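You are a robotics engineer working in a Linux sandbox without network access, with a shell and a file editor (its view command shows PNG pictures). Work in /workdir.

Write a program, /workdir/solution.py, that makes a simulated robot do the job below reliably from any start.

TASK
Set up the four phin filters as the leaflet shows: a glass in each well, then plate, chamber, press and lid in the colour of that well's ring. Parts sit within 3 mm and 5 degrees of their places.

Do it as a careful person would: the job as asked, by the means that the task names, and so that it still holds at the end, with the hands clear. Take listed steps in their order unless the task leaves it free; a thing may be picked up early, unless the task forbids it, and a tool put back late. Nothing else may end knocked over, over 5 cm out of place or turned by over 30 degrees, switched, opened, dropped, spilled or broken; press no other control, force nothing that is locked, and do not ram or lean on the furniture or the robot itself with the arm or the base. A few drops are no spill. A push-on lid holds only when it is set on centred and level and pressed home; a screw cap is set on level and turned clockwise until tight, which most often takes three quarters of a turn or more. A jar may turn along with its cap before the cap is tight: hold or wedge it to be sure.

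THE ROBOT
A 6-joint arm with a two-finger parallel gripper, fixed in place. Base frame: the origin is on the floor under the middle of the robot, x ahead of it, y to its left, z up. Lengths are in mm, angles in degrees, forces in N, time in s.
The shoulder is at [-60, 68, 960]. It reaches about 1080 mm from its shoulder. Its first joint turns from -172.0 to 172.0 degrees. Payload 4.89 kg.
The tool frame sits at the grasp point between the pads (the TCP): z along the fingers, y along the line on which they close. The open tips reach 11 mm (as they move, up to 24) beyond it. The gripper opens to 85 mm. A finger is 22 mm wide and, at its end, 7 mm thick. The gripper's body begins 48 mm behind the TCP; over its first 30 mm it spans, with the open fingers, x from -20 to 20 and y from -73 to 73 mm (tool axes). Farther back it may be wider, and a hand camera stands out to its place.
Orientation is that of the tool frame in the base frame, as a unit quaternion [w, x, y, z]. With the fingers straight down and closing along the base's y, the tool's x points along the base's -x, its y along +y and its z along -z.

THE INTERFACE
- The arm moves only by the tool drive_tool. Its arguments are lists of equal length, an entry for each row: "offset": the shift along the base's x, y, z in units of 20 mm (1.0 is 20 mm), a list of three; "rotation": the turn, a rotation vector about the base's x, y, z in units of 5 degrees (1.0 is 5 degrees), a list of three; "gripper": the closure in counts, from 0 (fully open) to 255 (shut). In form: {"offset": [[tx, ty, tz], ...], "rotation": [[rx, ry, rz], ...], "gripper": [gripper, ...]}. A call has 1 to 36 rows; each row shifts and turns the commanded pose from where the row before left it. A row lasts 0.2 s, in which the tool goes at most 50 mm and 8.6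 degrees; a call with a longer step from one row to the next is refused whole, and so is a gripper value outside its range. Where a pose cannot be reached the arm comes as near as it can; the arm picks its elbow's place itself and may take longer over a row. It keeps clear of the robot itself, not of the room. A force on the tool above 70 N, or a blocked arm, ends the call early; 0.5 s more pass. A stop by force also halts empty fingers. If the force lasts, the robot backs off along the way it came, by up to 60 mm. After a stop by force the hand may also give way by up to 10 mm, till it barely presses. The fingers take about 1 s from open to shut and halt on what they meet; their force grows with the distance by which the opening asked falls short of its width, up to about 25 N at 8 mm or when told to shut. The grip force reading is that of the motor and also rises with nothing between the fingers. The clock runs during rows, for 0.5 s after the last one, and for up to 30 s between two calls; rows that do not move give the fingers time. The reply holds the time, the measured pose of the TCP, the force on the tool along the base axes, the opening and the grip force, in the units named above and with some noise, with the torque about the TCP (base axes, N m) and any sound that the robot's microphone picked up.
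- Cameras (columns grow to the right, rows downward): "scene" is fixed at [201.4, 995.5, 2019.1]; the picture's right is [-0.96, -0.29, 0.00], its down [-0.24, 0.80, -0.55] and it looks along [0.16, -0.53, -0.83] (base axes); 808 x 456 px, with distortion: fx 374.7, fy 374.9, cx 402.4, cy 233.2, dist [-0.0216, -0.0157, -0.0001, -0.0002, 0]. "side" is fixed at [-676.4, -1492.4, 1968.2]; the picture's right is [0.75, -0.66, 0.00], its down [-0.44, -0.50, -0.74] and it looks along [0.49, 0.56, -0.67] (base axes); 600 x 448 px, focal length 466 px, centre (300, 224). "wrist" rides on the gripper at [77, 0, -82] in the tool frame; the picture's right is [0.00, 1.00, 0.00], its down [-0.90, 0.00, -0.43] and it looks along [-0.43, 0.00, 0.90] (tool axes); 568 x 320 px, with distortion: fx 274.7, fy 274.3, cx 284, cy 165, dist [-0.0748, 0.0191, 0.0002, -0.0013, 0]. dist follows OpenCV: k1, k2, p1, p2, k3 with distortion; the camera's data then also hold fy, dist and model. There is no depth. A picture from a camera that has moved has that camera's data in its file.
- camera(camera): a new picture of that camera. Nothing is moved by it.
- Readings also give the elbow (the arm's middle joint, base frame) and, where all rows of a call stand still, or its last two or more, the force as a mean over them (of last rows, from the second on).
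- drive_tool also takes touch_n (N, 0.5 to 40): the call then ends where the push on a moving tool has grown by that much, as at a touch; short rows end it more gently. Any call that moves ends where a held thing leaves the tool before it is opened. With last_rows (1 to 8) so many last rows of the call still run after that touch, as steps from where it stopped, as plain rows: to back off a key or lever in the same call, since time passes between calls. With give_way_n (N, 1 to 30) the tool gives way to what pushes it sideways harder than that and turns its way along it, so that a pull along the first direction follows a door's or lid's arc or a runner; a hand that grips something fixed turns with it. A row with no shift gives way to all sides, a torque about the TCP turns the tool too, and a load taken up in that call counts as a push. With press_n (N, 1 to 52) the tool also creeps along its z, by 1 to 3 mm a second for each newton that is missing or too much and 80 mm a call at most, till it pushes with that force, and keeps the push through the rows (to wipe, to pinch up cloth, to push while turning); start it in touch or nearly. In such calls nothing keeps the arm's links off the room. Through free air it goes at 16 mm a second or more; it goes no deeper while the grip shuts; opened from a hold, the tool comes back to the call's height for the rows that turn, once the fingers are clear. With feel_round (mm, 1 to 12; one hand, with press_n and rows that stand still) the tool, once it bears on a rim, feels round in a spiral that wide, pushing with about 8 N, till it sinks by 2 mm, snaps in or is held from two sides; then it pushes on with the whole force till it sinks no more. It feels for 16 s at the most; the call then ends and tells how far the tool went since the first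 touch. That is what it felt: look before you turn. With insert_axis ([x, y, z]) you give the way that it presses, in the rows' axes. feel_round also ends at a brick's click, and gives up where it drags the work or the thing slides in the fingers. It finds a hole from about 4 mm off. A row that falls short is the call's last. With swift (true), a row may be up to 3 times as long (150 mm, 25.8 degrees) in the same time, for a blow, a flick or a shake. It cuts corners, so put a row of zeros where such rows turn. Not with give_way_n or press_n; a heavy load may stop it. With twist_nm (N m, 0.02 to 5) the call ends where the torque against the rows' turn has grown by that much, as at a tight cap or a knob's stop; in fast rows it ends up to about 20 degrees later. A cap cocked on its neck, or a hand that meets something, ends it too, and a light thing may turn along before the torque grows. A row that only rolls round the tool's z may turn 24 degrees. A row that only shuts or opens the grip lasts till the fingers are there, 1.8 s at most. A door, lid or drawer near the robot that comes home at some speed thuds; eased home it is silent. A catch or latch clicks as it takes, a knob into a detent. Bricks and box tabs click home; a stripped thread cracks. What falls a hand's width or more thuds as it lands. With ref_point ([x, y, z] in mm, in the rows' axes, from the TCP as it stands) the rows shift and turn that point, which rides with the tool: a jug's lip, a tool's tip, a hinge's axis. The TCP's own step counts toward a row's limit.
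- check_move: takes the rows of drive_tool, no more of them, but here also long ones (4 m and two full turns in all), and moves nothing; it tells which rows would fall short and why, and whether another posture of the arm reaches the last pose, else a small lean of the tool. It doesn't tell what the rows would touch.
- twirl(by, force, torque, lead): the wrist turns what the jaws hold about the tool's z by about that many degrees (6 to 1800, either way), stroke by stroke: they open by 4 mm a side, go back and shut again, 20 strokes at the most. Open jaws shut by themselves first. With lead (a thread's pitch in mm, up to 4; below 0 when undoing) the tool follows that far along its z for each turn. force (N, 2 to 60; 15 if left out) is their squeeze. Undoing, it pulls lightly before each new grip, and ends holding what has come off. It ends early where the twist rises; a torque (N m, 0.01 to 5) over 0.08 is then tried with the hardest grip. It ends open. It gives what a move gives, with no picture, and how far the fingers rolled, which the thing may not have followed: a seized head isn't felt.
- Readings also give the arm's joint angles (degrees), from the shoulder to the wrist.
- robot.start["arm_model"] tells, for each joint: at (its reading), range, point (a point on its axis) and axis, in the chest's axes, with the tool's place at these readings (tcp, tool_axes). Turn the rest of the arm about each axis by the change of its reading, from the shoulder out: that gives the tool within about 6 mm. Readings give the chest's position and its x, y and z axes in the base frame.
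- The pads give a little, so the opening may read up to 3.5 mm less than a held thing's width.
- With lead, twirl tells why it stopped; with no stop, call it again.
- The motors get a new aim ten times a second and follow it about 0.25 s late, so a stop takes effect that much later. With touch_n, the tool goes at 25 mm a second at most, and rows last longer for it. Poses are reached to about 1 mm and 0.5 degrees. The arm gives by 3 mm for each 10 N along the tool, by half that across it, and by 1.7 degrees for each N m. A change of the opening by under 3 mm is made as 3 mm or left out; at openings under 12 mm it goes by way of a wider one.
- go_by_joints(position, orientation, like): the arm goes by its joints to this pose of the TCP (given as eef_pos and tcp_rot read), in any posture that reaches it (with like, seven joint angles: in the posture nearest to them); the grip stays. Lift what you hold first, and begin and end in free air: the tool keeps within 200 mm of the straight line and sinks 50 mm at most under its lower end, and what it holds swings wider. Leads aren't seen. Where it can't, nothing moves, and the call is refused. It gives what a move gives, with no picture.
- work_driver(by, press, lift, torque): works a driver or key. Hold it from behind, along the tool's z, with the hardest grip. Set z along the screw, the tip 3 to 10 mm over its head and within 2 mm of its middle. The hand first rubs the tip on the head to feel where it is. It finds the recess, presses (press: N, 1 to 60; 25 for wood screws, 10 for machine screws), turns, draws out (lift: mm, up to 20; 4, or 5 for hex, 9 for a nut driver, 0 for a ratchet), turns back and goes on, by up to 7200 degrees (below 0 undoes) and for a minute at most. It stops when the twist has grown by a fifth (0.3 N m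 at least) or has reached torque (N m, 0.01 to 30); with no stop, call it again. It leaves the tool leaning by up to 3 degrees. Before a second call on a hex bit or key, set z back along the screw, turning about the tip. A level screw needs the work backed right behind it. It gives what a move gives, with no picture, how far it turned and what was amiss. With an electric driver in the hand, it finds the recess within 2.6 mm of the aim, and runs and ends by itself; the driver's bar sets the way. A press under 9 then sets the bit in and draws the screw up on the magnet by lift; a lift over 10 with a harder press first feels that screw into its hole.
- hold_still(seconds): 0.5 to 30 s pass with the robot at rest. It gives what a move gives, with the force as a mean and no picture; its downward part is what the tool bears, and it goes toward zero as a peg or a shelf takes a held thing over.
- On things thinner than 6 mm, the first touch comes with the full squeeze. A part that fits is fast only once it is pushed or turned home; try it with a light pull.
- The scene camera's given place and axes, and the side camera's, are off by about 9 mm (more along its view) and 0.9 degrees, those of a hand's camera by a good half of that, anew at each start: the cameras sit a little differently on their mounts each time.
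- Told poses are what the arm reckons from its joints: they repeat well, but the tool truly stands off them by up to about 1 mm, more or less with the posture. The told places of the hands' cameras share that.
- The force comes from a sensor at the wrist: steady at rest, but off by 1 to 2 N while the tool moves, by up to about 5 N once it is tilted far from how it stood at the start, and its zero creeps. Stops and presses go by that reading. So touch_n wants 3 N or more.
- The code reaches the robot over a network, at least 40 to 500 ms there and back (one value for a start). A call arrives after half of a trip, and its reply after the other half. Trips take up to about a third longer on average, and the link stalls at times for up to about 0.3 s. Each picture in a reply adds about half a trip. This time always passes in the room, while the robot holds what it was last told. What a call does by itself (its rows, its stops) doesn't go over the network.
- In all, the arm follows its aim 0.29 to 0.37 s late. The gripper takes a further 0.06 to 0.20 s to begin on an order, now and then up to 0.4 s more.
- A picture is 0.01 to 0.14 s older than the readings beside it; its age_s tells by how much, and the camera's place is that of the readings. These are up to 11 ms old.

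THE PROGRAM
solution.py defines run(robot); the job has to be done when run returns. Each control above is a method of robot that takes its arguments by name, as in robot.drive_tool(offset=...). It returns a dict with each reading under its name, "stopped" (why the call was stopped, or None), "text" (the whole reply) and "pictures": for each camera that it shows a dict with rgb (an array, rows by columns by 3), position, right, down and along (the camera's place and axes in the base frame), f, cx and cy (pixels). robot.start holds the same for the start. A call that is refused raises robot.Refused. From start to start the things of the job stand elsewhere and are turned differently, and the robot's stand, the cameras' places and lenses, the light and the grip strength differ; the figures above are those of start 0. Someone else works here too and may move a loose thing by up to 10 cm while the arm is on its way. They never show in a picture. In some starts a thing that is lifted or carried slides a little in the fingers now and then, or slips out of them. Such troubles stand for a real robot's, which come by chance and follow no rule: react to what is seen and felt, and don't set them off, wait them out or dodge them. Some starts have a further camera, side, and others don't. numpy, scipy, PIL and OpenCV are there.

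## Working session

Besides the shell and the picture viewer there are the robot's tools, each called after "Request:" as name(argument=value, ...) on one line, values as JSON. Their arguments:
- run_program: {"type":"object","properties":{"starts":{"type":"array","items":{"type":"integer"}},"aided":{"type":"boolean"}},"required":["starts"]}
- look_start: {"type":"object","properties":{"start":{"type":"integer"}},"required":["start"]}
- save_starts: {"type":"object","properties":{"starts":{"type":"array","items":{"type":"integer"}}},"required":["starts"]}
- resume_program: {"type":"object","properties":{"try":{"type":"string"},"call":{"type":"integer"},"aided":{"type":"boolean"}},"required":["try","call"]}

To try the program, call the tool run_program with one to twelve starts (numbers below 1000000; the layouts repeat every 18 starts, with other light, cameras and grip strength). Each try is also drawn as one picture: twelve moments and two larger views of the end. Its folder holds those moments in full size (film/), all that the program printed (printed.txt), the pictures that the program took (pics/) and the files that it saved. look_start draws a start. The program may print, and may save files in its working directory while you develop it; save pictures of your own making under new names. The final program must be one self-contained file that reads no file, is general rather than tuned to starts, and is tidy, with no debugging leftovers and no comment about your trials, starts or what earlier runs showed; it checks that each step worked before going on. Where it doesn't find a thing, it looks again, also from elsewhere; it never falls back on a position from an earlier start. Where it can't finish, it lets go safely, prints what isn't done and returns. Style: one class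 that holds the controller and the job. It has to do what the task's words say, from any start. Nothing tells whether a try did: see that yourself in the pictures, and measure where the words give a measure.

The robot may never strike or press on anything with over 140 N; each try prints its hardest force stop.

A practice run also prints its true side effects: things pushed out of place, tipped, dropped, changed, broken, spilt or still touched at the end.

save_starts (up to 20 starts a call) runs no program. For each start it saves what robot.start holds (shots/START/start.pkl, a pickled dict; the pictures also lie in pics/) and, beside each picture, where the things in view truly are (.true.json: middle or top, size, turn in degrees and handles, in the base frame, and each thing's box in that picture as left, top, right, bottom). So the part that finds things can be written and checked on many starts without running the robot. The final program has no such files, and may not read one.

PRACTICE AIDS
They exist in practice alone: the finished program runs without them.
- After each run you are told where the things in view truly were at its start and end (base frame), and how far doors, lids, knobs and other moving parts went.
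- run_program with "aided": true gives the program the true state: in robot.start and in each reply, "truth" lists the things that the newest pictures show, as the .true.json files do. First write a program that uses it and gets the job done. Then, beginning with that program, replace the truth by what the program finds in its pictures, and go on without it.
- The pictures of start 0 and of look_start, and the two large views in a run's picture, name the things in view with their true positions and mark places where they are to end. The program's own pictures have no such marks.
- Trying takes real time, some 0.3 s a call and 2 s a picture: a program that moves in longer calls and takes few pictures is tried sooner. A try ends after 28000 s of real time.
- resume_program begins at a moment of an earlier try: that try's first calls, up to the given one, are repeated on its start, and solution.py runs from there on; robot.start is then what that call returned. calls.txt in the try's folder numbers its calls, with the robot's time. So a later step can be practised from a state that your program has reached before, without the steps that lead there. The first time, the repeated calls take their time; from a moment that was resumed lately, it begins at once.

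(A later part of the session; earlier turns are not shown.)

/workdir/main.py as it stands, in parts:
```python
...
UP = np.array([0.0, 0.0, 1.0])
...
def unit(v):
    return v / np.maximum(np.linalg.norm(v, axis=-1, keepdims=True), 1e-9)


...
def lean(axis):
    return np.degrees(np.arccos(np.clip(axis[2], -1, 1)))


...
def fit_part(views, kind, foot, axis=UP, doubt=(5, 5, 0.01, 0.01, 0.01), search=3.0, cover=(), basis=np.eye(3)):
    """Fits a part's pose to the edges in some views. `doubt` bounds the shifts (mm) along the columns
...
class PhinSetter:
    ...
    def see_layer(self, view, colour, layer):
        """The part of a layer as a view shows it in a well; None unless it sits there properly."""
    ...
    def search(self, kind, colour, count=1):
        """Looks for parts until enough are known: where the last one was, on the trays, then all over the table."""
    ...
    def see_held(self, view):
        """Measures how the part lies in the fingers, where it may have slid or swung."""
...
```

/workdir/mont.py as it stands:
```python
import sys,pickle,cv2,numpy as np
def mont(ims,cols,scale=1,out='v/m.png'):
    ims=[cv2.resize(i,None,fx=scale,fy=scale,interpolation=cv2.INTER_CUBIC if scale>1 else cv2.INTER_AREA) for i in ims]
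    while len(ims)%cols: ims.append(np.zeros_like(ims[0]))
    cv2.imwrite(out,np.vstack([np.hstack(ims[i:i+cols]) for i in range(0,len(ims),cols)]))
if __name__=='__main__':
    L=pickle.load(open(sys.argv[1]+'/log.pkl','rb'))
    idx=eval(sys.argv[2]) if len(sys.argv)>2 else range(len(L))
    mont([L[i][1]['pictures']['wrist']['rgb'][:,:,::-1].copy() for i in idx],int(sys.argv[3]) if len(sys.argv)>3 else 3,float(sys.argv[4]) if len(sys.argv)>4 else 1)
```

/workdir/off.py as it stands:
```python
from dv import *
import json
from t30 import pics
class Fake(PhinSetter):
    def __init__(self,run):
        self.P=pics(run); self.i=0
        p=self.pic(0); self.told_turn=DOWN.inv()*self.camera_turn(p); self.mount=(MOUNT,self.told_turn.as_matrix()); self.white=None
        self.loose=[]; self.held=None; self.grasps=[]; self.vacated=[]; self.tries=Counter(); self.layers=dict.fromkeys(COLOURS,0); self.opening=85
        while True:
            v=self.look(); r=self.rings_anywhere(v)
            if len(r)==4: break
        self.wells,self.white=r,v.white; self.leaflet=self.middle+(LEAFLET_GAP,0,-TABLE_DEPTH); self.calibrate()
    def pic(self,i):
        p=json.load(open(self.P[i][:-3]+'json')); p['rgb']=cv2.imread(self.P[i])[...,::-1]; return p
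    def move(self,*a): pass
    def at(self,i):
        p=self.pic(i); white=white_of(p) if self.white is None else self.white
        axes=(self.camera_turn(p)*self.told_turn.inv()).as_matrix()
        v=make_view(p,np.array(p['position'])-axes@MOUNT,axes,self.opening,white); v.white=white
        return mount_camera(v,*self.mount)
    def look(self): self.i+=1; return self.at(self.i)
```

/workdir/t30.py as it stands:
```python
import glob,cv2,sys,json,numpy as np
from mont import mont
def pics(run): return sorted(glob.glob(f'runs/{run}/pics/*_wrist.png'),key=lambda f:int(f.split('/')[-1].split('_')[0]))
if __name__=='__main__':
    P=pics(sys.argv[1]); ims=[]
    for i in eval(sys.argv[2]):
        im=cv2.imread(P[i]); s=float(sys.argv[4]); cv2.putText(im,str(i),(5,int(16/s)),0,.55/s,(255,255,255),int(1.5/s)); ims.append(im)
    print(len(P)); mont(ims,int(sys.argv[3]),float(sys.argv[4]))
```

Request:
run_program(starts=[412,413,414,415,416,417,418,419,420,421,422,423], aided=false)

```text
start 412: the program ran to its end; ended at 973 s after 498 calls; force stops 0; side effects: none; picture: runs/024_start412/film.png
truly, at the start (base frame, mm): phin carrier middle [632.0, 406.0, 743.0], turned -84.0 degrees; phin glass middle [650.0, 230.0, 772.0], turned -88.0 degrees; red phin plate middle [648.0, 748.0, 743.0], turned -87.0 degrees; red phin chamber middle [506.0, 127.0, 761.0], turned -88.0 degrees; red phin press middle [583.0, 595.0, 755.0], turned -87.0 degrees; red phin lid middle [425.0, 785.0, 746.0], turned -87.0 degrees; phin glass middle [654.0, 132.0, 772.0], turned -88.0 degrees; gold phin plate middle [653.0, 648.0, 743.0], turned -87.0 degrees; gold phin chamber middle [577.0, 157.0, 761.0], turned -16.0 degrees; gold phin press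 middle [578.0, 694.0, 755.0], turned -87.0 degrees; gold phin lid middle [433.0, 75.0, 746.0], turned -88.0 degrees; phin glass middle [657.0, 34.0, 772.0], turned -88.0 degrees; blue phin plate middle [507.0, 641.0, 743.0], turned -87.0 degrees; blue phin chamber middle [509.0, 29.0, 761.0], turned -88.0 degrees; blue phin press middle [430.0, 687.0, 755.0], turned -87.0 degrees; blue phin lid middle [430.0, 173.0, 746.0], turned -88.0 degrees
truly, at the end (base frame, mm): phin carrier middle [632.0, 406.0, 743.0], turned -84.0 degrees; phin glass middle [575.0, 452.0, 780.0], turned -87.0 degrees; red phin plate middle [680.0, 463.0, 819.0], turned -100.0 degrees; red phin chamber middle [679.0, 463.0, 846.0], turned -72.0 degrees; red phin press middle [680.0, 463.0, 843.0], turned -91.0 degrees; red phin lid middle [679.0, 462.0, 879.0], turned -121.0 degrees; phin glass middle [680.0, 463.0, 780.0], turned -71.0 degrees; gold phin plate middle [689.0, 359.0, 819.0], turned -107.0 degrees; gold phin chamber middle [690.0, 359.0, 846.0], turned -6.0 degrees; gold phin press middle [689.0, 359.0, 843.0], turned -107.0 degrees; gold phin lid middle [689.0, 359.0, 879.0], turned -69.0 degrees; phin glass middle [586.0, 349.0, 780.0], turned -50.0 degrees; blue phin plate middle [575.0, 453.0, 819.0], turned -106.0 degrees; blue phin chamber middle [575.0, 453.0, 846.0], turned -46.0 degrees; blue phin press middle [574.0, 453.0, 843.0], turned -92.0 degrees; blue phin lid middle [575.0, 453.0, 879.0], turned -77.0 degrees

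start 413: the program ran to its end; ended at 1020 s after 520 calls; force stops 0; side effects: none; picture: runs/024_start413/film.png
truly, at the start (base frame, mm): phin carrier middle [689.0, 434.0, 743.0], turned -92.0 degrees; phin glass middle [692.0, 237.0, 772.0], turned -87.0 degrees; red phin plate middle [711.0, 749.0, 743.0], turned -90.0 degrees; red phin chamber middle [549.0, 132.0, 761.0], turned -87.0 degrees; red phin press middle [637.0, 600.0, 755.0], turned -90.0 degrees; red phin lid middle [490.0, 799.0, 746.0], turned -90.0 degrees; phin glass middle [696.0, 139.0, 772.0], turned -87.0 degrees; gold phin plate middle [710.0, 649.0, 743.0], turned -90.0 degrees; gold phin chamber middle [620.0, 185.0, 761.0], turned -87.0 degrees; gold phin press middle [638.0, 700.0, 755.0], turned -90.0 degrees; gold phin lid middle [477.0, 80.0, 746.0], turned -87.0 degrees; phin glass middle [701.0, 41.0, 772.0], turned -87.0 degrees; blue phin plate middle [564.0, 650.0, 743.0], turned -90.0 degrees; blue phin chamber middle [553.0, 34.0, 761.0], turned -87.0 degrees; blue phin press middle [490.0, 701.0, 755.0], turned -90.0 degrees; blue phin lid middle [472.0, 178.0, 746.0], turned -87.0 degrees
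truly, at the end (base frame, mm): phin carrier middle [689.0, 434.0, 743.0], turned -92.0 degrees; phin glass middle [638.0, 487.0, 780.0], turned -105.0 degrees; red phin plate middle [741.0, 484.0, 819.0], turned -106.0 degrees; red phin chamber middle [742.0, 484.0, 846.0], turned -72.0 degrees; red phin press middle [742.0, 484.0, 843.0], turned -55.0 degrees; red phin lid middle [741.0, 484.0, 879.0], turned -115.0 degrees; phin glass middle [742.0, 484.0, 780.0], turned -92.0 degrees; gold phin plate middle [739.0, 380.0, 819.0], turned -101.0 degrees; gold phin chamber middle [740.0, 380.0, 846.0], turned -78.0 degrees; gold phin press middle [739.0, 380.0, 843.0], turned -111.0 degrees; gold phin lid middle [739.0, 380.0, 879.0], turned -69.0 degrees; phin glass middle [635.0, 383.0, 780.0], turned -50.0 degrees; blue phin plate middle [638.0, 487.0, 819.0], turned -100.0 degrees; blue phin chamber middle [638.0, 488.0, 846.0], turned -47.0 degrees; blue phin press middle [638.0, 487.0, 843.0], turned -110.0 degrees; blue phin lid middle [638.0, 487.0, 879.0], turned -67.0 degrees

start 414: the program ran to its end; ended at 993 s after 494 calls; force stops 0; side effects: none; picture: runs/024_start414/film.png
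truly, at the start (base frame, mm): phin carrier middle [516.0, 514.0, 743.0], turned 100.0 degrees; phin glass middle [618.0, 327.0, 772.0], turned -88.0 degrees; red phin plate middle [610.0, 844.0, 743.0], turned -90.0 degrees; red phin chamber middle [474.0, 224.0, 761.0], turned -88.0 degrees; red phin press middle [536.0, 695.0, 755.0], turned -90.0 degrees; red phin lid middle [389.0, 893.0, 746.0], turned -90.0 degrees; phin glass middle [622.0, 229.0, 772.0], turned -88.0 degrees; gold phin plate middle [609.0, 744.0, 743.0], turned -90.0 degrees; gold phin chamber middle [546.0, 275.0, 761.0], turned -88.0 degrees; gold phin press middle [537.0, 795.0, 755.0], turned -90.0 degrees; gold phin lid middle [402.0, 172.0, 746.0], turned -88.0 degrees; phin glass middle [625.0, 131.0, 772.0], turned -88.0 degrees; blue phin plate middle [463.0, 745.0, 743.0], turned -90.0 degrees; blue phin chamber middle [477.0, 126.0, 761.0], turned -88.0 degrees; blue phin press middle [389.0, 795.0, 755.0], turned -90.0 degrees; blue phin lid middle [398.0, 270.0, 746.0], turned -88.0 degrees
truly, at the end (base frame, mm): phin carrier middle [516.0, 514.0, 743.0], turned 100.0 degrees; phin glass middle [455.0, 555.0, 780.0], turned -73.0 degrees; red phin plate middle [474.0, 453.0, 819.0], turned -103.0 degrees; red phin chamber middle [474.0, 454.0, 846.0], turned -70.0 degrees; red phin press middle [474.0, 454.0, 843.0], turned -73.0 degrees; red phin lid middle [474.0, 453.0, 879.0], turned -113.0 degrees; phin glass middle [558.0, 574.0, 780.0], turned -69.0 degrees; gold phin plate middle [456.0, 555.0, 819.0], turned -85.0 degrees; gold phin chamber middle [456.0, 556.0, 846.0], turned -64.0 degrees; gold phin press middle [456.0, 555.0, 843.0], turned -95.0 degrees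; gold phin lid middle [456.0, 556.0, 879.0], turned -63.0 degrees; phin glass middle [474.0, 453.0, 780.0], turned -51.0 degrees; blue phin plate middle [577.0, 472.0, 819.0], turned -108.0 degrees; blue phin chamber middle [576.0, 472.0, 846.0], turned -65.0 degrees; blue phin press middle [576.0, 471.0, 843.0], turned -118.0 degrees; blue phin lid middle [576.0, 471.0, 879.0], turned -86.0 degrees

start 415: the program ran to its end; ended at 1247 s after 553 calls; force stops 0; side effects: none; picture: runs/024_start415/film.png
truly, at the start (base frame, mm): phin carrier middle [588.0, 418.0, 743.0], turned -84.0 degrees; phin glass middle [612.0, 222.0, 772.0], turned -92.0 degrees; red phin plate middle [613.0, 750.0, 743.0], turned -90.0 degrees; red phin chamber middle [460.0, 130.0, 761.0], turned -92.0 degrees; red phin press middle [540.0, 600.0, 755.0], turned -90.0 degrees; red phin lid middle [392.0, 798.0, 746.0], turned -90.0 degrees; phin glass middle [608.0, 124.0, 772.0], turned -92.0 degrees; gold phin plate middle [613.0, 650.0, 743.0], turned -90.0 degrees; gold phin chamber middle [536.0, 176.0, 761.0], turned -92.0 degrees; gold phin press middle [540.0, 700.0, 755.0], turned -90.0 degrees; gold phin lid middle [384.0, 84.0, 746.0], turned -92.0 degrees; phin glass middle [604.0, 26.0, 772.0], turned -92.0 degrees; blue phin plate middle [467.0, 650.0, 743.0], turned -90.0 degrees; blue phin chamber middle [456.0, 32.0, 761.0], turned -92.0 degrees; blue phin press middle [392.0, 700.0, 755.0], turned -90.0 degrees; blue phin lid middle [388.0, 182.0, 746.0], turned -92.0 degrees
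truly, at the end (base frame, mm): phin carrier middle [588.0, 418.0, 743.0], turned -84.0 degrees; phin glass middle [530.0, 464.0, 780.0], turned -80.0 degrees; red phin plate middle [634.0, 475.0, 819.0], turned -100.0 degrees; red phin chamber middle [634.0, 476.0, 846.0], turned -73.0 degrees; red phin press middle [633.0, 476.0, 843.0], turned -90.0 degrees; red phin lid middle [634.0, 475.0, 879.0], turned -121.0 degrees; phin glass middle [634.0, 476.0, 780.0], turned -83.0 degrees; gold phin plate middle [646.0, 372.0, 819.0], turned -110.0 degrees; gold phin chamber middle [646.0, 372.0, 846.0], turned -80.0 degrees; gold phin press middle [645.0, 372.0, 843.0], turned -117.0 degrees; gold phin lid middle [645.0, 372.0, 879.0], turned -73.0 degrees; phin glass middle [542.0, 361.0, 780.0], turned -56.0 degrees; blue phin plate middle [530.0, 464.0, 819.0], turned -105.0 degrees; blue phin chamber middle [531.0, 464.0, 846.0], turned -47.0 degrees; blue phin press middle [531.0, 463.0, 843.0], turned -105.0 degrees; blue phin lid middle [530.0, 464.0, 879.0], turned -78.0 degrees

start 416: the program ran to its end; ended at 983 s after 505 calls; force stops 0; side effects: none; picture: runs/024_start416/film.png
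truly, at the start (base frame, mm): phin carrier middle [524.0, 370.0, 743.0], turned -94.0 degrees; phin glass middle [608.0, 166.0, 772.0], turned -93.0 degrees; red phin plate middle [614.0, 691.0, 743.0], turned -91.0 degrees; red phin chamber middle [455.0, 76.0, 761.0], turned -93.0 degrees; red phin press middle [537.0, 543.0, 755.0], turned -91.0 degrees; red phin lid middle [394.0, 744.0, 746.0], turned -91.0 degrees; phin glass middle [603.0, 68.0, 772.0], turned -93.0 degrees; gold phin plate middle [612.0, 591.0, 743.0], turned -91.0 degrees; gold phin chamber middle [531.0, 121.0, 761.0], turned -93.0 degrees; gold phin press middle [540.0, 643.0, 755.0], turned -91.0 degrees; gold phin lid middle [379.0, 31.0, 746.0], turned -93.0 degrees; phin glass middle [598.0, -29.0, 772.0], turned -93.0 degrees; blue phin plate middle [466.0, 595.0, 743.0], turned -91.0 degrees; blue phin chamber middle [450.0, -22.0, 761.0], turned -93.0 degrees; blue phin press middle [392.0, 646.0, 755.0], turned -91.0 degrees; blue phin lid middle [384.0, 129.0, 746.0], turned -93.0 degrees
truly, at the end (base frame, mm): phin carrier middle [524.0, 370.0, 743.0], turned -94.0 degrees; phin glass middle [475.0, 426.0, 780.0], turned -78.0 degrees; red phin plate middle [579.0, 419.0, 819.0], turned -102.0 degrees; red phin chamber middle [580.0, 419.0, 846.0], turned -64.0 degrees; red phin press middle [579.0, 418.0, 843.0], turned -63.0 degrees; red phin lid middle [580.0, 419.0, 879.0], turned -123.0 degrees; phin glass middle [579.0, 419.0, 780.0], turned -84.0 degrees; gold phin plate middle [572.0, 315.0, 819.0], turned -109.0 degrees; gold phin chamber middle [572.0, 315.0, 846.0], turned -71.0 degrees; gold phin press middle [572.0, 315.0, 843.0], turned -109.0 degrees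; gold phin lid middle [572.0, 315.0, 879.0], turned -72.0 degrees; phin glass middle [571.0, 315.0, 780.0], turned -61.0 degrees; blue phin plate middle [475.0, 426.0, 819.0], turned -106.0 degrees; blue phin chamber middle [476.0, 426.0, 846.0], turned -47.0 degrees; blue phin press middle [476.0, 427.0, 843.0], turned -106.0 degrees; blue phin lid middle [475.0, 426.0, 879.0], turned -67.0 degrees

start 417: the program ran to its end; ended at 1035 s after 515 calls; force stops 0; side effects: none; picture: runs/024_start417/film.png
truly, at the start (base frame, mm): phin carrier middle [531.0, 466.0, 743.0], turned -93.0 degrees; phin glass middle [618.0, 270.0, 772.0], turned -89.0 degrees; red phin plate middle [630.0, 786.0, 743.0], turned -96.0 degrees; red phin chamber middle [473.0, 169.0, 761.0], turned -89.0 degrees; red phin press middle [543.0, 643.0, 755.0], turned -96.0 degrees; red phin lid middle [415.0, 855.0, 746.0], turned -96.0 degrees; phin glass middle [621.0, 172.0, 772.0], turned -89.0 degrees; gold phin plate middle [620.0, 686.0, 743.0], turned -96.0 degrees; gold phin chamber middle [545.0, 219.0, 761.0], turned -89.0 degrees; gold phin press middle [552.0, 743.0, 755.0], turned -96.0 degrees; gold phin lid middle [400.0, 118.0, 746.0], turned -89.0 degrees; phin glass middle [623.0, 74.0, 772.0], turned -89.0 degrees; blue phin plate middle [475.0, 700.0, 743.0], turned -96.0 degrees; blue phin chamber middle [475.0, 71.0, 761.0], turned -89.0 degrees; blue phin press middle [405.0, 757.0, 755.0], turned -96.0 degrees; blue phin lid middle [397.0, 216.0, 746.0], turned -89.0 degrees
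truly, at the end (base frame, mm): phin carrier middle [531.0, 466.0, 743.0], turned -93.0 degrees; phin glass middle [580.0, 411.0, 780.0], turned -88.0 degrees; red phin plate middle [586.0, 515.0, 819.0], turned -131.0 degrees; red phin chamber middle [586.0, 515.0, 846.0], turned -64.0 degrees; red phin press middle [586.0, 515.0, 843.0], turned -71.0 degrees; red phin lid middle [585.0, 515.0, 879.0], turned -122.0 degrees; phin glass middle [585.0, 515.0, 780.0], turned -74.0 degrees; gold phin plate middle [580.0, 411.0, 819.0], turned -107.0 degrees; gold phin chamber middle [580.0, 411.0, 846.0], turned -70.0 degrees; gold phin press middle [580.0, 411.0, 843.0], turned -118.0 degrees; gold phin lid middle [580.0, 411.0, 879.0], turned -70.0 degrees; phin glass middle [481.0, 521.0, 780.0], turned -49.0 degrees; blue phin plate middle [481.0, 520.0, 819.0], turned -105.0 degrees; blue phin chamber middle [482.0, 521.0, 846.0], turned -48.0 degrees; blue phin press middle [481.0, 520.0, 843.0], turned -115.0 degrees; blue phin lid middle [481.0, 520.0, 879.0], turned -67.0 degrees

start 418: the program ran to its end; ended at 991 s after 493 calls; force stops 0; side effects: none; picture: runs/024_start418/film.png
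truly, at the start (base frame, mm): phin carrier middle [583.0, 429.0, 743.0], turned -87.0 degrees; phin glass middle [671.0, 227.0, 772.0], turned -91.0 degrees; red phin plate middle [658.0, 745.0, 743.0], turned -95.0 degrees; red phin chamber middle [520.0, 133.0, 761.0], turned -91.0 degrees; red phin press middle [573.0, 601.0, 755.0], turned -95.0 degrees; red phin lid middle [441.0, 810.0, 746.0], turned -95.0 degrees; phin glass middle [668.0, 129.0, 772.0], turned -91.0 degrees; gold phin plate middle [650.0, 646.0, 743.0], turned -95.0 degrees; gold phin chamber middle [596.0, 180.0, 761.0], turned -91.0 degrees; gold phin press middle [581.0, 701.0, 755.0], turned -95.0 degrees; gold phin lid middle [445.0, 86.0, 746.0], turned -91.0 degrees; phin glass middle [666.0, 31.0, 772.0], turned -91.0 degrees; blue phin plate middle [504.0, 657.0, 743.0], turned -95.0 degrees; blue phin chamber middle [518.0, 35.0, 761.0], turned -91.0 degrees; blue phin press middle [433.0, 713.0, 755.0], turned -95.0 degrees; blue phin lid middle [448.0, 184.0, 746.0], turned -91.0 degrees
truly, at the end (base frame, mm): phin carrier middle [583.0, 429.0, 743.0], turned -87.0 degrees; phin glass middle [528.0, 479.0, 780.0], turned -76.0 degrees; red phin plate middle [632.0, 484.0, 819.0], turned -104.0 degrees; red phin chamber middle [632.0, 484.0, 846.0], turned -71.0 degrees; red phin press middle [632.0, 484.0, 843.0], turned -74.0 degrees; red phin lid middle [632.0, 484.0, 879.0], turned -115.0 degrees; phin glass middle [632.0, 484.0, 780.0], turned -82.0 degrees; gold phin plate middle [638.0, 380.0, 819.0], turned -111.0 degrees; gold phin chamber middle [638.0, 380.0, 846.0], turned -78.0 degrees; gold phin press middle [637.0, 379.0, 843.0], turned -111.0 degrees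; gold phin lid middle [637.0, 379.0, 879.0], turned -68.0 degrees; phin glass middle [534.0, 374.0, 780.0], turned -53.0 degrees; blue phin plate middle [527.0, 479.0, 819.0], turned -109.0 degrees; blue phin chamber middle [528.0, 479.0, 846.0], turned -46.0 degrees; blue phin press middle [529.0, 478.0, 843.0], turned -109.0 degrees; blue phin lid middle [527.0, 478.0, 879.0], turned -76.0 degrees

start 419: the program ran to its end; ended at 965 s after 500 calls; force stops 0; side effects: none; picture: runs/024_start419/film.png
truly, at the start (base frame, mm): phin carrier middle [559.0, 362.0, 743.0], turned 88.0 degrees; phin glass middle [675.0, 176.0, 772.0], turned -93.0 degrees; red phin plate middle [675.0, 680.0, 743.0], turned -97.0 degrees; red phin chamber middle [522.0, 86.0, 761.0], turned -93.0 degrees; red phin press middle [585.0, 540.0, 755.0], turned -97.0 degrees; red phin lid middle [461.0, 753.0, 746.0], turned -97.0 degrees; phin glass middle [670.0, 78.0, 772.0], turned -93.0 degrees; gold phin plate middle [663.0, 581.0, 743.0], turned -97.0 degrees; gold phin chamber middle [599.0, 131.0, 761.0], turned -93.0 degrees; gold phin press middle [597.0, 639.0, 755.0], turned -97.0 degrees; gold phin lid middle [446.0, 41.0, 746.0], turned -93.0 degrees; phin glass middle [665.0, -20.0, 772.0], turned -93.0 degrees; blue phin plate middle [518.0, 598.0, 743.0], turned -97.0 degrees; blue phin chamber middle [517.0, -12.0, 761.0], turned -93.0 degrees; blue phin press middle [450.0, 656.0, 755.0], turned -97.0 degrees; blue phin lid middle [451.0, 139.0, 746.0], turned -93.0 degrees
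truly, at the end (base frame, mm): phin carrier middle [559.0, 362.0, 743.0], turned 88.0 degrees; phin glass middle [508.0, 416.0, 780.0], turned -81.0 degrees; red phin plate middle [504.0, 312.0, 819.0], turned -111.0 degrees; red phin chamber middle [505.0, 312.0, 846.0], turned -67.0 degrees; red phin press middle [504.0, 313.0, 843.0], turned -81.0 degrees; red phin lid middle [505.0, 311.0, 879.0], turned -122.0 degrees; phin glass middle [612.0, 413.0, 780.0], turned -87.0 degrees; gold phin plate middle [508.0, 416.0, 819.0], turned -93.0 degrees; gold phin chamber middle [507.0, 416.0, 846.0], turned -59.0 degrees; gold phin lid middle [507.0, 416.0, 879.0], turned -60.0 degrees; phin glass middle [609.0, 309.0, 780.0], turned -64.0 degrees; blue phin plate middle [609.0, 308.0, 819.0], turned -117.0 degrees; blue phin chamber middle [609.0, 308.0, 846.0], turned -64.0 degrees; blue phin press middle [609.0, 308.0, 843.0], turned -128.0 degrees; blue phin lid middle [609.0, 308.0, 879.0], turned -83.0 degrees; phin glass middle [505.0, 312.0, 780.0], turned -58.0 degrees

start 420: the program ran to its end; ended at 1188 s after 518 calls; force stops 0; side effects: none; picture: runs/024_start420/film.png
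truly, at the start (base frame, mm): phin carrier middle [623.0, 410.0, 743.0], turned 97.0 degrees; phin glass middle [657.0, 222.0, 772.0], turned -90.0 degrees; red phin plate middle [663.0, 750.0, 743.0], turned -90.0 degrees; red phin chamber middle [510.0, 124.0, 761.0], turned -90.0 degrees; red phin press middle [590.0, 600.0, 755.0], turned -90.0 degrees; red phin lid middle [442.0, 798.0, 746.0], turned -90.0 degrees; phin glass middle [658.0, 124.0, 772.0], turned -90.0 degrees; gold phin plate middle [663.0, 650.0, 743.0], turned -90.0 degrees; gold phin chamber middle [583.0, 173.0, 761.0], turned -90.0 degrees; gold phin press middle [589.0, 728.0, 755.0], turned 89.0 degrees; gold phin lid middle [436.0, 75.0, 746.0], turned -90.0 degrees; phin glass middle [658.0, 26.0, 772.0], turned -90.0 degrees; blue phin plate middle [517.0, 650.0, 743.0], turned -90.0 degrees; blue phin chamber middle [510.0, 26.0, 761.0], turned -90.0 degrees; blue phin press middle [442.0, 700.0, 755.0], turned -90.0 degrees; blue phin lid middle [435.0, 173.0, 746.0], turned -90.0 degrees
truly, at the end (base frame, mm): phin carrier middle [623.0, 410.0, 743.0], turned 97.0 degrees; phin glass middle [565.0, 455.0, 780.0], turned -78.0 degrees; red phin plate middle [577.0, 352.0, 819.0], turned -65.0 degrees; red phin chamber middle [577.0, 352.0, 846.0], turned -76.0 degrees; red phin press middle [577.0, 352.0, 843.0], turned -97.0 degrees; red phin lid middle [577.0, 352.0, 879.0], turned -111.0 degrees; phin glass middle [668.0, 467.0, 780.0], turned -82.0 degrees; gold phin plate middle [565.0, 455.0, 819.0], turned -97.0 degrees; gold phin chamber middle [565.0, 456.0, 846.0], turned -67.0 degrees; gold phin press middle [564.0, 455.0, 843.0], turned 81.0 degrees; gold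 phin lid middle [565.0, 455.0, 879.0], turned -59.0 degrees; phin glass middle [577.0, 351.0, 780.0], turned -55.0 degrees; blue phin plate middle [680.0, 364.0, 819.0], turned -109.0 degrees; blue phin chamber middle [681.0, 364.0, 846.0], turned -59.0 degrees; blue phin press middle [680.0, 364.0, 843.0], turned -120.0 degrees; blue phin lid middle [680.0, 365.0, 879.0], turned -79.0 degrees

start 421: the program ran to its end; ended at 1820 s after 739 calls; force stops 0; side effects: none; picture: runs/024_start421/film.png
truly, at the start (base frame, mm): phin carrier middle [598.0, 432.0, 743.0], turned -89.0 degrees; phin glass middle [650.0, 242.0, 772.0], turned -81.0 degrees; red phin plate middle [663.0, 750.0, 743.0], turned -90.0 degrees; red phin chamber middle [519.0, 121.0, 761.0], turned -81.0 degrees; red phin press middle [590.0, 600.0, 755.0], turned -90.0 degrees; red phin lid middle [442.0, 798.0, 746.0], turned -90.0 degrees; phin glass middle [665.0, 145.0, 772.0], turned -81.0 degrees; gold phin plate middle [663.0, 650.0, 743.0], turned -90.0 degrees; gold phin chamber middle [584.0, 182.0, 761.0], turned -81.0 degrees; gold phin press middle [590.0, 700.0, 755.0], turned -90.0 degrees; gold phin lid middle [454.0, 61.0, 746.0], turned -81.0 degrees; phin glass middle [681.0, 48.0, 772.0], turned -81.0 degrees; blue phin plate middle [517.0, 650.0, 743.0], turned -90.0 degrees; blue phin chamber middle [535.0, 25.0, 761.0], turned -81.0 degrees; blue phin press middle [442.0, 700.0, 755.0], turned -90.0 degrees; blue phin lid middle [438.0, 158.0, 746.0], turned -81.0 degrees
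truly, at the end (base frame, mm): phin carrier middle [598.0, 432.0, 743.0], turned -89.0 degrees; phin glass middle [650.0, 380.0, 780.0], turned -82.0 degrees; red phin plate middle [648.0, 485.0, 819.0], turned -61.0 degrees; red phin chamber middle [649.0, 485.0, 846.0], turned 95.0 degrees; red phin lid middle [648.0, 484.0, 879.0], turned -110.0 degrees; phin glass middle [649.0, 485.0, 780.0], turned -81.0 degrees; gold phin plate middle [650.0, 381.0, 819.0], turned -106.0 degrees; gold phin chamber middle [650.0, 381.0, 846.0], turned -68.0 degrees; gold phin lid middle [649.0, 381.0, 879.0], turned -58.0 degrees; phin glass middle [545.0, 483.0, 780.0], turned -35.0 degrees; blue phin plate middle [545.0, 483.0, 819.0], turned -95.0 degrees; blue phin chamber middle [545.0, 483.0, 846.0], turned -36.0 degrees; blue phin lid middle [545.0, 483.0, 879.0], turned -52.0 degrees; phin glass middle [546.0, 379.0, 780.0], turned -52.0 degrees; green phin plate middle [545.0, 379.0, 819.0], turned -112.0 degrees; green phin chamber middle [545.0, 379.0, 846.0], turned -70.0 degrees

start 422: the program ran to its end; ended at 1005 s after 494 calls; force stops 0; side effects: none; picture: runs/024_start422/film.png
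truly, at the start (base frame, mm): phin carrier middle [540.0, 510.0, 743.0], turned 7.0 degrees; phin glass middle [617.0, 328.0, 772.0], turned -90.0 degrees; red phin plate middle [618.0, 833.0, 743.0], turned -95.0 degrees; red phin chamber middle [469.0, 230.0, 761.0], turned -90.0 degrees; red phin press middle [533.0, 689.0, 755.0], turned -95.0 degrees; red phin lid middle [401.0, 898.0, 746.0], turned -95.0 degrees; phin glass middle [617.0, 230.0, 772.0], turned -90.0 degrees; gold phin plate middle [610.0, 733.0, 743.0], turned -95.0 degrees; gold phin chamber middle [543.0, 279.0, 761.0], turned -90.0 degrees; gold phin press middle [541.0, 789.0, 755.0], turned -95.0 degrees; gold phin lid middle [395.0, 181.0, 746.0], turned -90.0 degrees; phin glass middle [617.0, 132.0, 772.0], turned -90.0 degrees; blue phin plate middle [465.0, 744.0, 743.0], turned -95.0 degrees; blue phin chamber middle [469.0, 132.0, 761.0], turned -90.0 degrees; blue phin press middle [394.0, 800.0, 755.0], turned -95.0 degrees; blue phin lid middle [395.0, 279.0, 746.0], turned -90.0 degrees
truly, at the end (base frame, mm): phin carrier middle [540.0, 510.0, 743.0], turned 7.0 degrees; phin glass middle [482.0, 555.0, 780.0], turned -72.0 degrees; red phin plate middle [482.0, 554.0, 819.0], turned -102.0 degrees; red phin chamber middle [483.0, 555.0, 846.0], turned -68.0 degrees; red phin press middle [482.0, 555.0, 843.0], turned -79.0 degrees; red phin lid middle [483.0, 555.0, 879.0], turned -132.0 degrees; phin glass middle [586.0, 568.0, 780.0], turned -74.0 degrees; gold phin plate middle [586.0, 567.0, 819.0], turned -97.0 degrees; gold phin chamber middle [586.0, 568.0, 846.0], turned -73.0 degrees; gold phin press middle [585.0, 567.0, 843.0], turned -112.0 degrees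; gold phin lid middle [585.0, 567.0, 879.0], turned -73.0 degrees; phin glass middle [494.0, 452.0, 780.0], turned -55.0 degrees; blue phin plate middle [494.0, 451.0, 819.0], turned -109.0 degrees; blue phin chamber middle [495.0, 451.0, 846.0], turned -64.0 degrees; blue phin press middle [494.0, 451.0, 843.0], turned -119.0 degrees; blue phin lid middle [494.0, 451.0, 879.0], turned -85.0 degrees

start 423: the program ran to its end; ended at 979 s after 495 calls; force stops 0; side effects: none; picture: runs/024_start423/film.png
truly, at the start (base frame, mm): phin carrier middle [577.0, 461.0, 743.0], turned 174.0 degrees; phin glass middle [656.0, 283.0, 772.0], turned -90.0 degrees; red phin plate middle [661.0, 788.0, 743.0], turned -96.0 degrees; red phin chamber middle [508.0, 186.0, 761.0], turned -90.0 degrees; red phin press middle [572.0, 647.0, 755.0], turned -96.0 degrees; red phin lid middle [446.0, 860.0, 746.0], turned -96.0 degrees; phin glass middle [656.0, 185.0, 772.0], turned -90.0 degrees; gold phin plate middle [650.0, 689.0, 743.0], turned -96.0 degrees; gold phin chamber middle [582.0, 234.0, 761.0], turned -90.0 degrees; gold phin press middle [583.0, 746.0, 755.0], turned -96.0 degrees; gold phin lid middle [434.0, 137.0, 746.0], turned -90.0 degrees; phin glass middle [656.0, 87.0, 772.0], turned -90.0 degrees; blue phin plate middle [505.0, 704.0, 743.0], turned -96.0 degrees; blue phin chamber middle [508.0, 88.0, 761.0], turned -90.0 degrees; blue phin press middle [436.0, 762.0, 755.0], turned -96.0 degrees; blue phin lid middle [434.0, 235.0, 746.0], turned -90.0 degrees
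truly, at the end (base frame, mm): phin carrier middle [577.0, 461.0, 743.0], turned 174.0 degrees; phin glass middle [531.0, 519.0, 780.0], turned -73.0 degrees; red phin plate middle [623.0, 404.0, 819.0], turned -120.0 degrees; red phin chamber middle [624.0, 404.0, 846.0], turned -74.0 degrees; red phin press middle [624.0, 403.0, 843.0], turned -80.0 degrees; red phin lid middle [623.0, 403.0, 879.0], turned -130.0 degrees; phin glass middle [634.0, 508.0, 780.0], turned -79.0 degrees; gold phin plate middle [521.0, 415.0, 819.0], turned -104.0 degrees; gold phin chamber middle [521.0, 415.0, 846.0], turned -68.0 degrees; gold phin press middle [520.0, 415.0, 843.0], turned -104.0 degrees; gold phin lid middle [520.0, 415.0, 879.0], turned -67.0 degrees; phin glass middle [624.0, 404.0, 780.0], turned -65.0 degrees; blue phin plate middle [634.0, 508.0, 819.0], turned -115.0 degrees; blue phin chamber middle [635.0, 508.0, 846.0], turned -60.0 degrees; blue phin press middle [634.0, 507.0, 843.0], turned -116.0 degrees; blue phin lid middle [634.0, 507.0, 879.0], turned -79.0 degrees
```

```bash
cd /workdir && for s in $(seq 412 423); do d=runs/024_start$s; echo -n "$s:$(ls $d/pics/*_wrist.png | wc -l)[$(cat $d/printed.txt | head -3)] "; done; echo
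python3 - <<'E'
from t30 import pics
import cv2
from mont import mont
import shutil
for s,sc in ((421,.225),(415,.225)):
    P=pics(f'024_start{s}'); ims=[]
    for i in range(14,len(P)):
        im=cv2.imread(P[i]); cv2.putText(im,str(i),(5,60),0,2,(255,255,255),5); ims.append(im)
    mont(ims,12,sc); shutil.copy('v/m.png',f'v/a{s}.png')
E
```

```text
412:123[] 413:128[] 414:122[] 415:142[] 416:129[] 417:126[] 418:121[] 419:124[] 420:127[] 421:190[] 422:122[] 423:122[] 
```

View /workdir/v/a421.png

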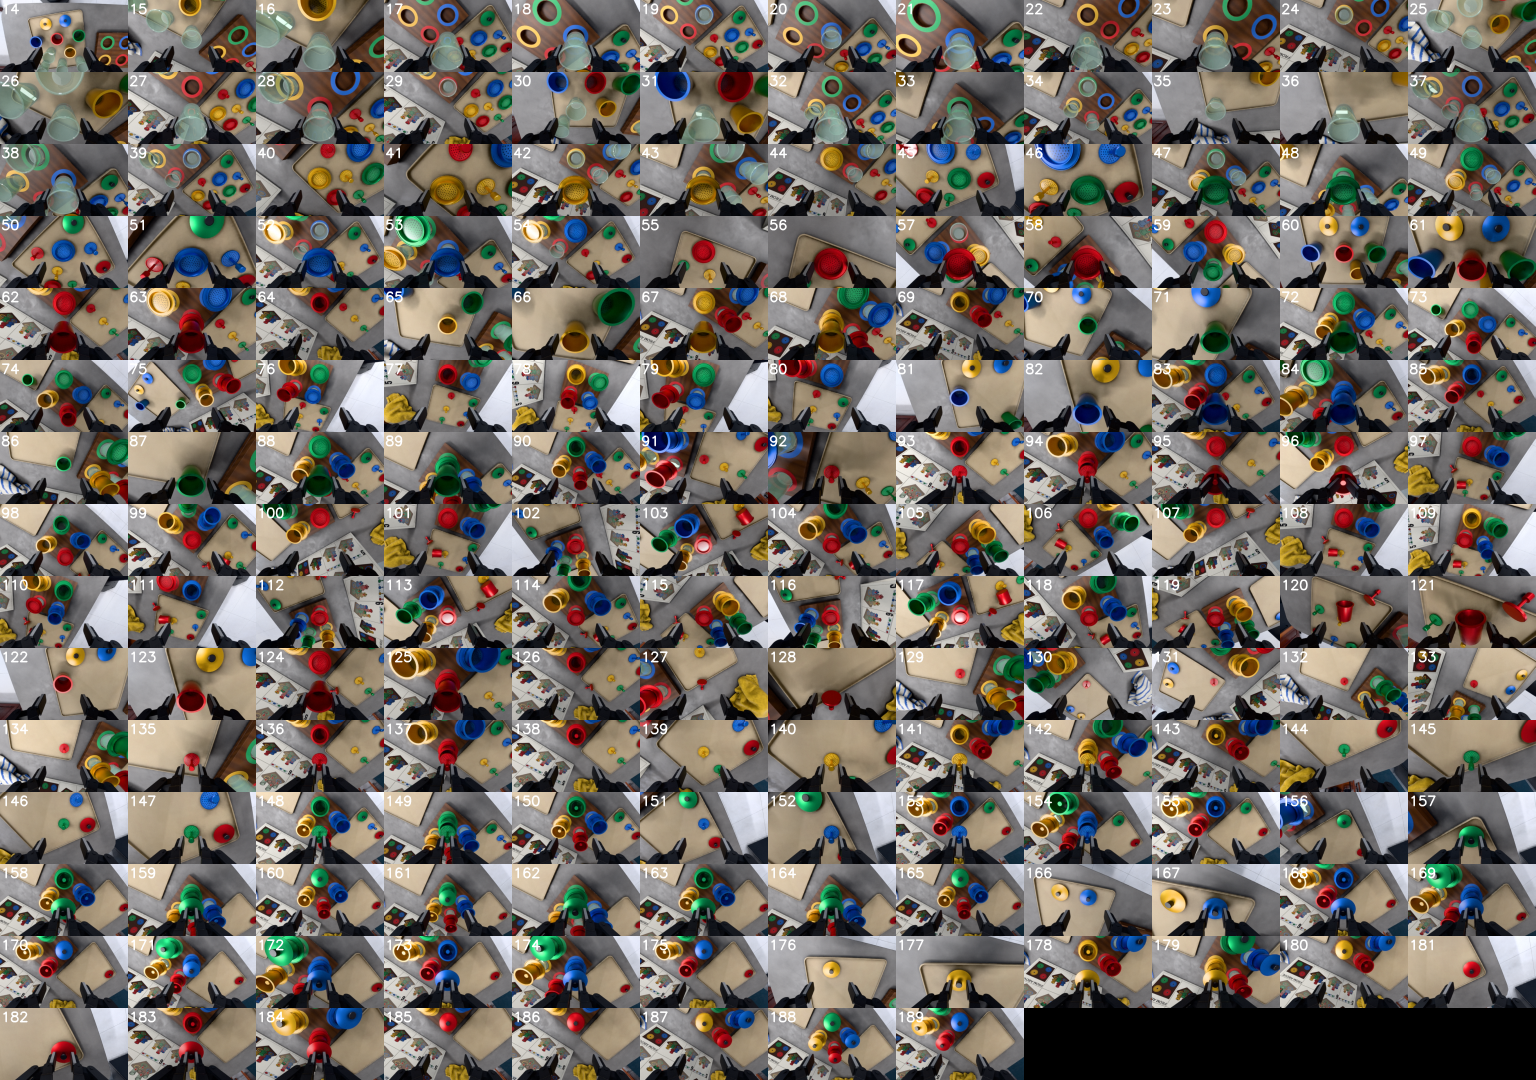

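View /workdir/v/a415.png

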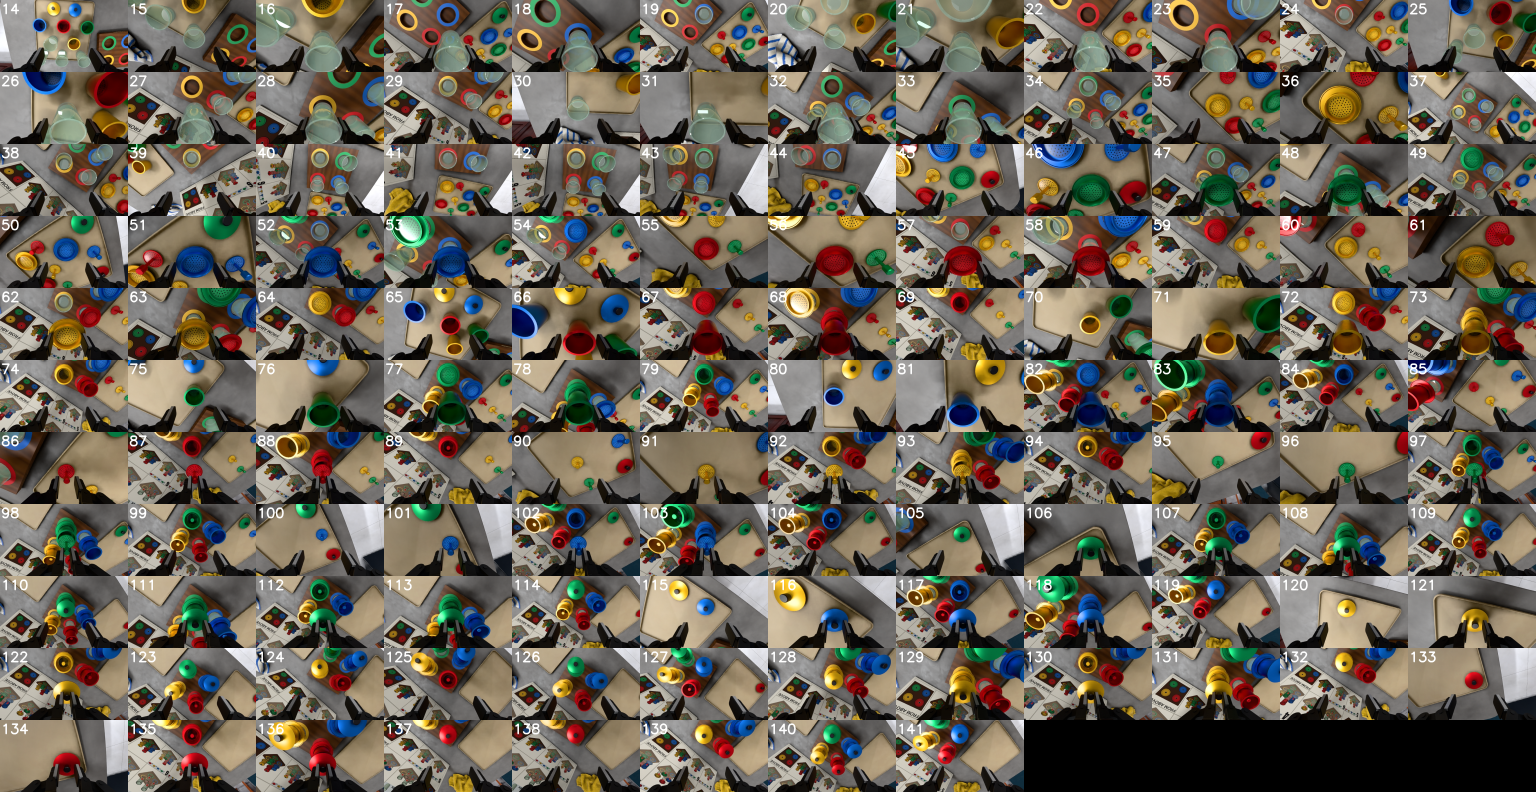

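```bash
cd /workdir && python3 t30.py 024_start421 "[72,92,93,94,95,96]" 3 .9; python3 - <<'E'
L=[l.split() for l in open('runs/024_start421/calls.txt')]
cams=[i for i,l in enumerate(L) if l[3]=='camera']
for k in (72,94,95,96,137):
    i=cams[k-1]
    print(k,[(l[0],l[1],l[3][0]) for l in L[i:i+10]])
E
```

```text
190
72 [('284', '651.1', 'c'), ('285', '655.4', 'd'), ('286', '662.0', 'd'), ('287', '668.0', 'd'), ('288', '669.4', 'd'), ('289', '671.9', 'd'), ('290', '674.9', 'd'), ('291', '676.6', 'd'), ('292', '680.2', 'd'), ('293', '680.6', 'c')]
94 [('366', '847.4', 'c'), ('367', '849.4', 'd'), ('368', '854.7', 'd'), ('369', '856.6', 'd'), ('370', '859.2', 'd'), ('371', '865.1', 'd'), ('372', '867.9', 'd'), ('373', '868.2', 'c'), ('374', '872.6', 'd'), ('375', '873.0', 'c')]
95 [('373', '868.2', 'c'), ('374', '872.6', 'd'), ('375', '873.0', 'c'), ('376', '879.2', 'd'), ('377', '879.6', 'c'), ('378', '881.2', 'd'), ('379', '882.5', 'd'), ('380', '886.8', 'd'), ('381', '887.1', 'c'), ('382', '891.5', 'd')]
96 [('375', '873.0', 'c'), ('376', '879.2', 'd'), ('377', '879.6', 'c'), ('378', '881.2', 'd'), ('379', '882.5', 'd'), ('380', '886.8', 'd'), ('381', '887.1', 'c'), ('382', '891.5', 'd'), ('383', '891.9', 'c'), ('384', '896.3', 'd')]
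137 [('510', '1338.6', 'c'), ('511', '1340.6', 'd'), ('512', '1345.9', 'd'), ('513', '1347.2', 'd'), ('514', '1349.8', 'd'), ('515', '1351.7', 'd'), ('516', '1354.4', 'd'), ('517', '1354.8', 'c'), ('518', '1356.4', 'd'), ('519', '1360.2', 'd')]
```

View /workdir/v/m.png

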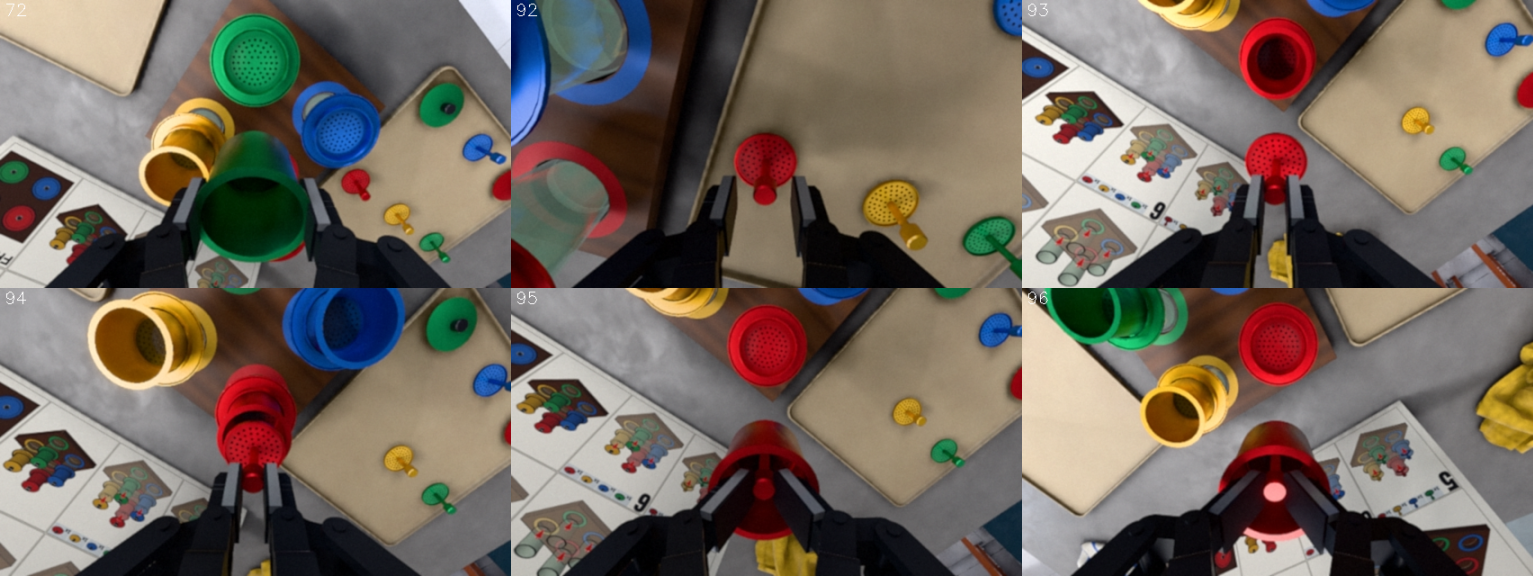

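```bash
cd /workdir && cat > t44.py <<'E'
from off import *
np.set_printoptions(suppress=True,precision=1)
F=Fake('024_start421')
def held(kind,i0,idx,w):
    F.opening=w+17; v=F.at(i0)
    p=fit_part([v],kind,np.r_[v.tcp[:2],F.tray],UP,(4,4,.2,.01,.01),search=5)
    F.opening=w
    F.held=Record(kind=kind,axis=unit((p.axis@v.axes)*(1,0,1)),foot=((p.foot-v.tcp)@v.axes)*(1,0,1))
    print(kind,'picked',F.held.foot,'%.2f'%p.score)
    for i in idx:
        v=F.at(i)
        try: F.see_held(v); ok=True
        except RuntimeError: ok=False
        print(' ',i,ok,F.held.foot,'tilt',np.degrees(np.arcsin(F.held.axis[:2])),'hand pitch %.1f'%lean(-v.axes[:,2]))
held('press',92,(93,94),12.7); held('press',135,(136,137),12.7); held('press',140,(141,142),12.7); held('chamber',71,(72,),51.4)
F.opening=51.4; print(F.see_layer(F.at(72),'green',2))
E
python3 t44.py; grep -h "held [a-z]* press" runs/01[2-9]_*/log.txt runs/02[0-2]_*/log.txt | python3 -c "
import sys,re,numpy as np
R=[]
for l in sys.stdin:
    m=re.search(r'press \[(.*?)\] tilt \[(.*?)\]',l); f=list(map(float,m[1].split())); t=list(map(float,m[2].split())); R.append(f+t)
R=np.array(R); print(len(R)); np.set_printoptions(suppress=True,precision=1)
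print(np.percentile(R,[0,1,5,50,95,99,100],axis=0))
print(R[(abs(R[:,3])>5.9)|(abs(R[:,2]-58.8)>2)][:30])
"
```

```text
press picked [-0.   0.  58.2] 0.78
  93 True [ 0.   0.2 58.2] tilt [ 0.2 -0.2] hand pitch 0.1
  94 True [ 0.1  0.  58.2] tilt [ 0.1 -0.1] hand pitch 0.5
press picked [ 0.3  0.  58.9] 0.82
  136 True [ 0.   0.1 58.9] tilt [ 0.  -0.1] hand pitch 0.3
  137 True [ 0.1 -0.  58.9] tilt [-0.2 -0. ] hand pitch 0.3
press picked [ 0.7  0.  58.1] 0.71
  141 True [ 0.4  0.2 58. ] tilt [ 0.2 -0.2] hand pitch 0.5
  142 True [ 0.7  0.1 58. ] tilt [-0.1 -0.2] hand pitch 0.6
chamber picked [ 0.6  0.  50.9] 0.89
  72 True [ 0.7 -0.1 51. ] tilt [ 0.3 -0. ] hand pitch 0.6
namespace(kind='plate', foot=array([545.7, 380.7, 808.7]), axis=array([-0. , -0.1,  1. ]), score=np.float64(0.7636014846011803), share=np.float64(1.0), colour='green')
439
[[-4.5 -1.3 55.9 -6.3 -1.7]
 [-1.7 -1.  57.3 -5.9 -0.8]
 [-0.9 -0.7 58.  -5.4 -0.6]
 [ 0.1 -0.1 59.1 -0.2  0.1]
 [ 4.6  0.4 59.8  0.3  0.7]
 [ 5.3  0.9 60.6  0.5  1. ]
 [ 6.1  1.4 63.5  5.   1.5]]
[[ 6.   0.4 58.9 -6.  -0.6]
 [ 4.8 -0.4 59.2 -6.3  0.6]
 [-2.2 -1.3 62.3 -1.7  1.4]
 [ 4.6  0.3 59.5 -6.1 -0.2]
 [-0.1 -0.2 63.5 -0.2 -0.1]
 [ 5.1  0.1 58.8 -6.3 -0.2]
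 [-0.1  0.1 62.5 -1.2  0.1]
 [ 0.2 -0.1 62.5 -1.5  0.2]
 [ 5.  -0.4 55.9 -4.2  0.5]]
```

```bash
cd /workdir && cat > probe.py <<'E'
import cv2
def run(robot):
    s = robot.start
    print({k: s[k] for k in ("time_s", "eef_pos", "force", "moment", "gripper_width", "finger_force", "stopped")})
    print(s["text"][:600])
    r = robot.camera(camera="wrist")
    cv2.imwrite("probe.png", r["pictures"]["wrist"]["rgb"][..., ::-1])
    r = robot.hold_still(seconds=1)
    print({k: r[k] for k in ("eef_pos", "force", "moment", "gripper_width", "finger_force")})
E
cp probe.py solution.py
```

```text
(no output)
```

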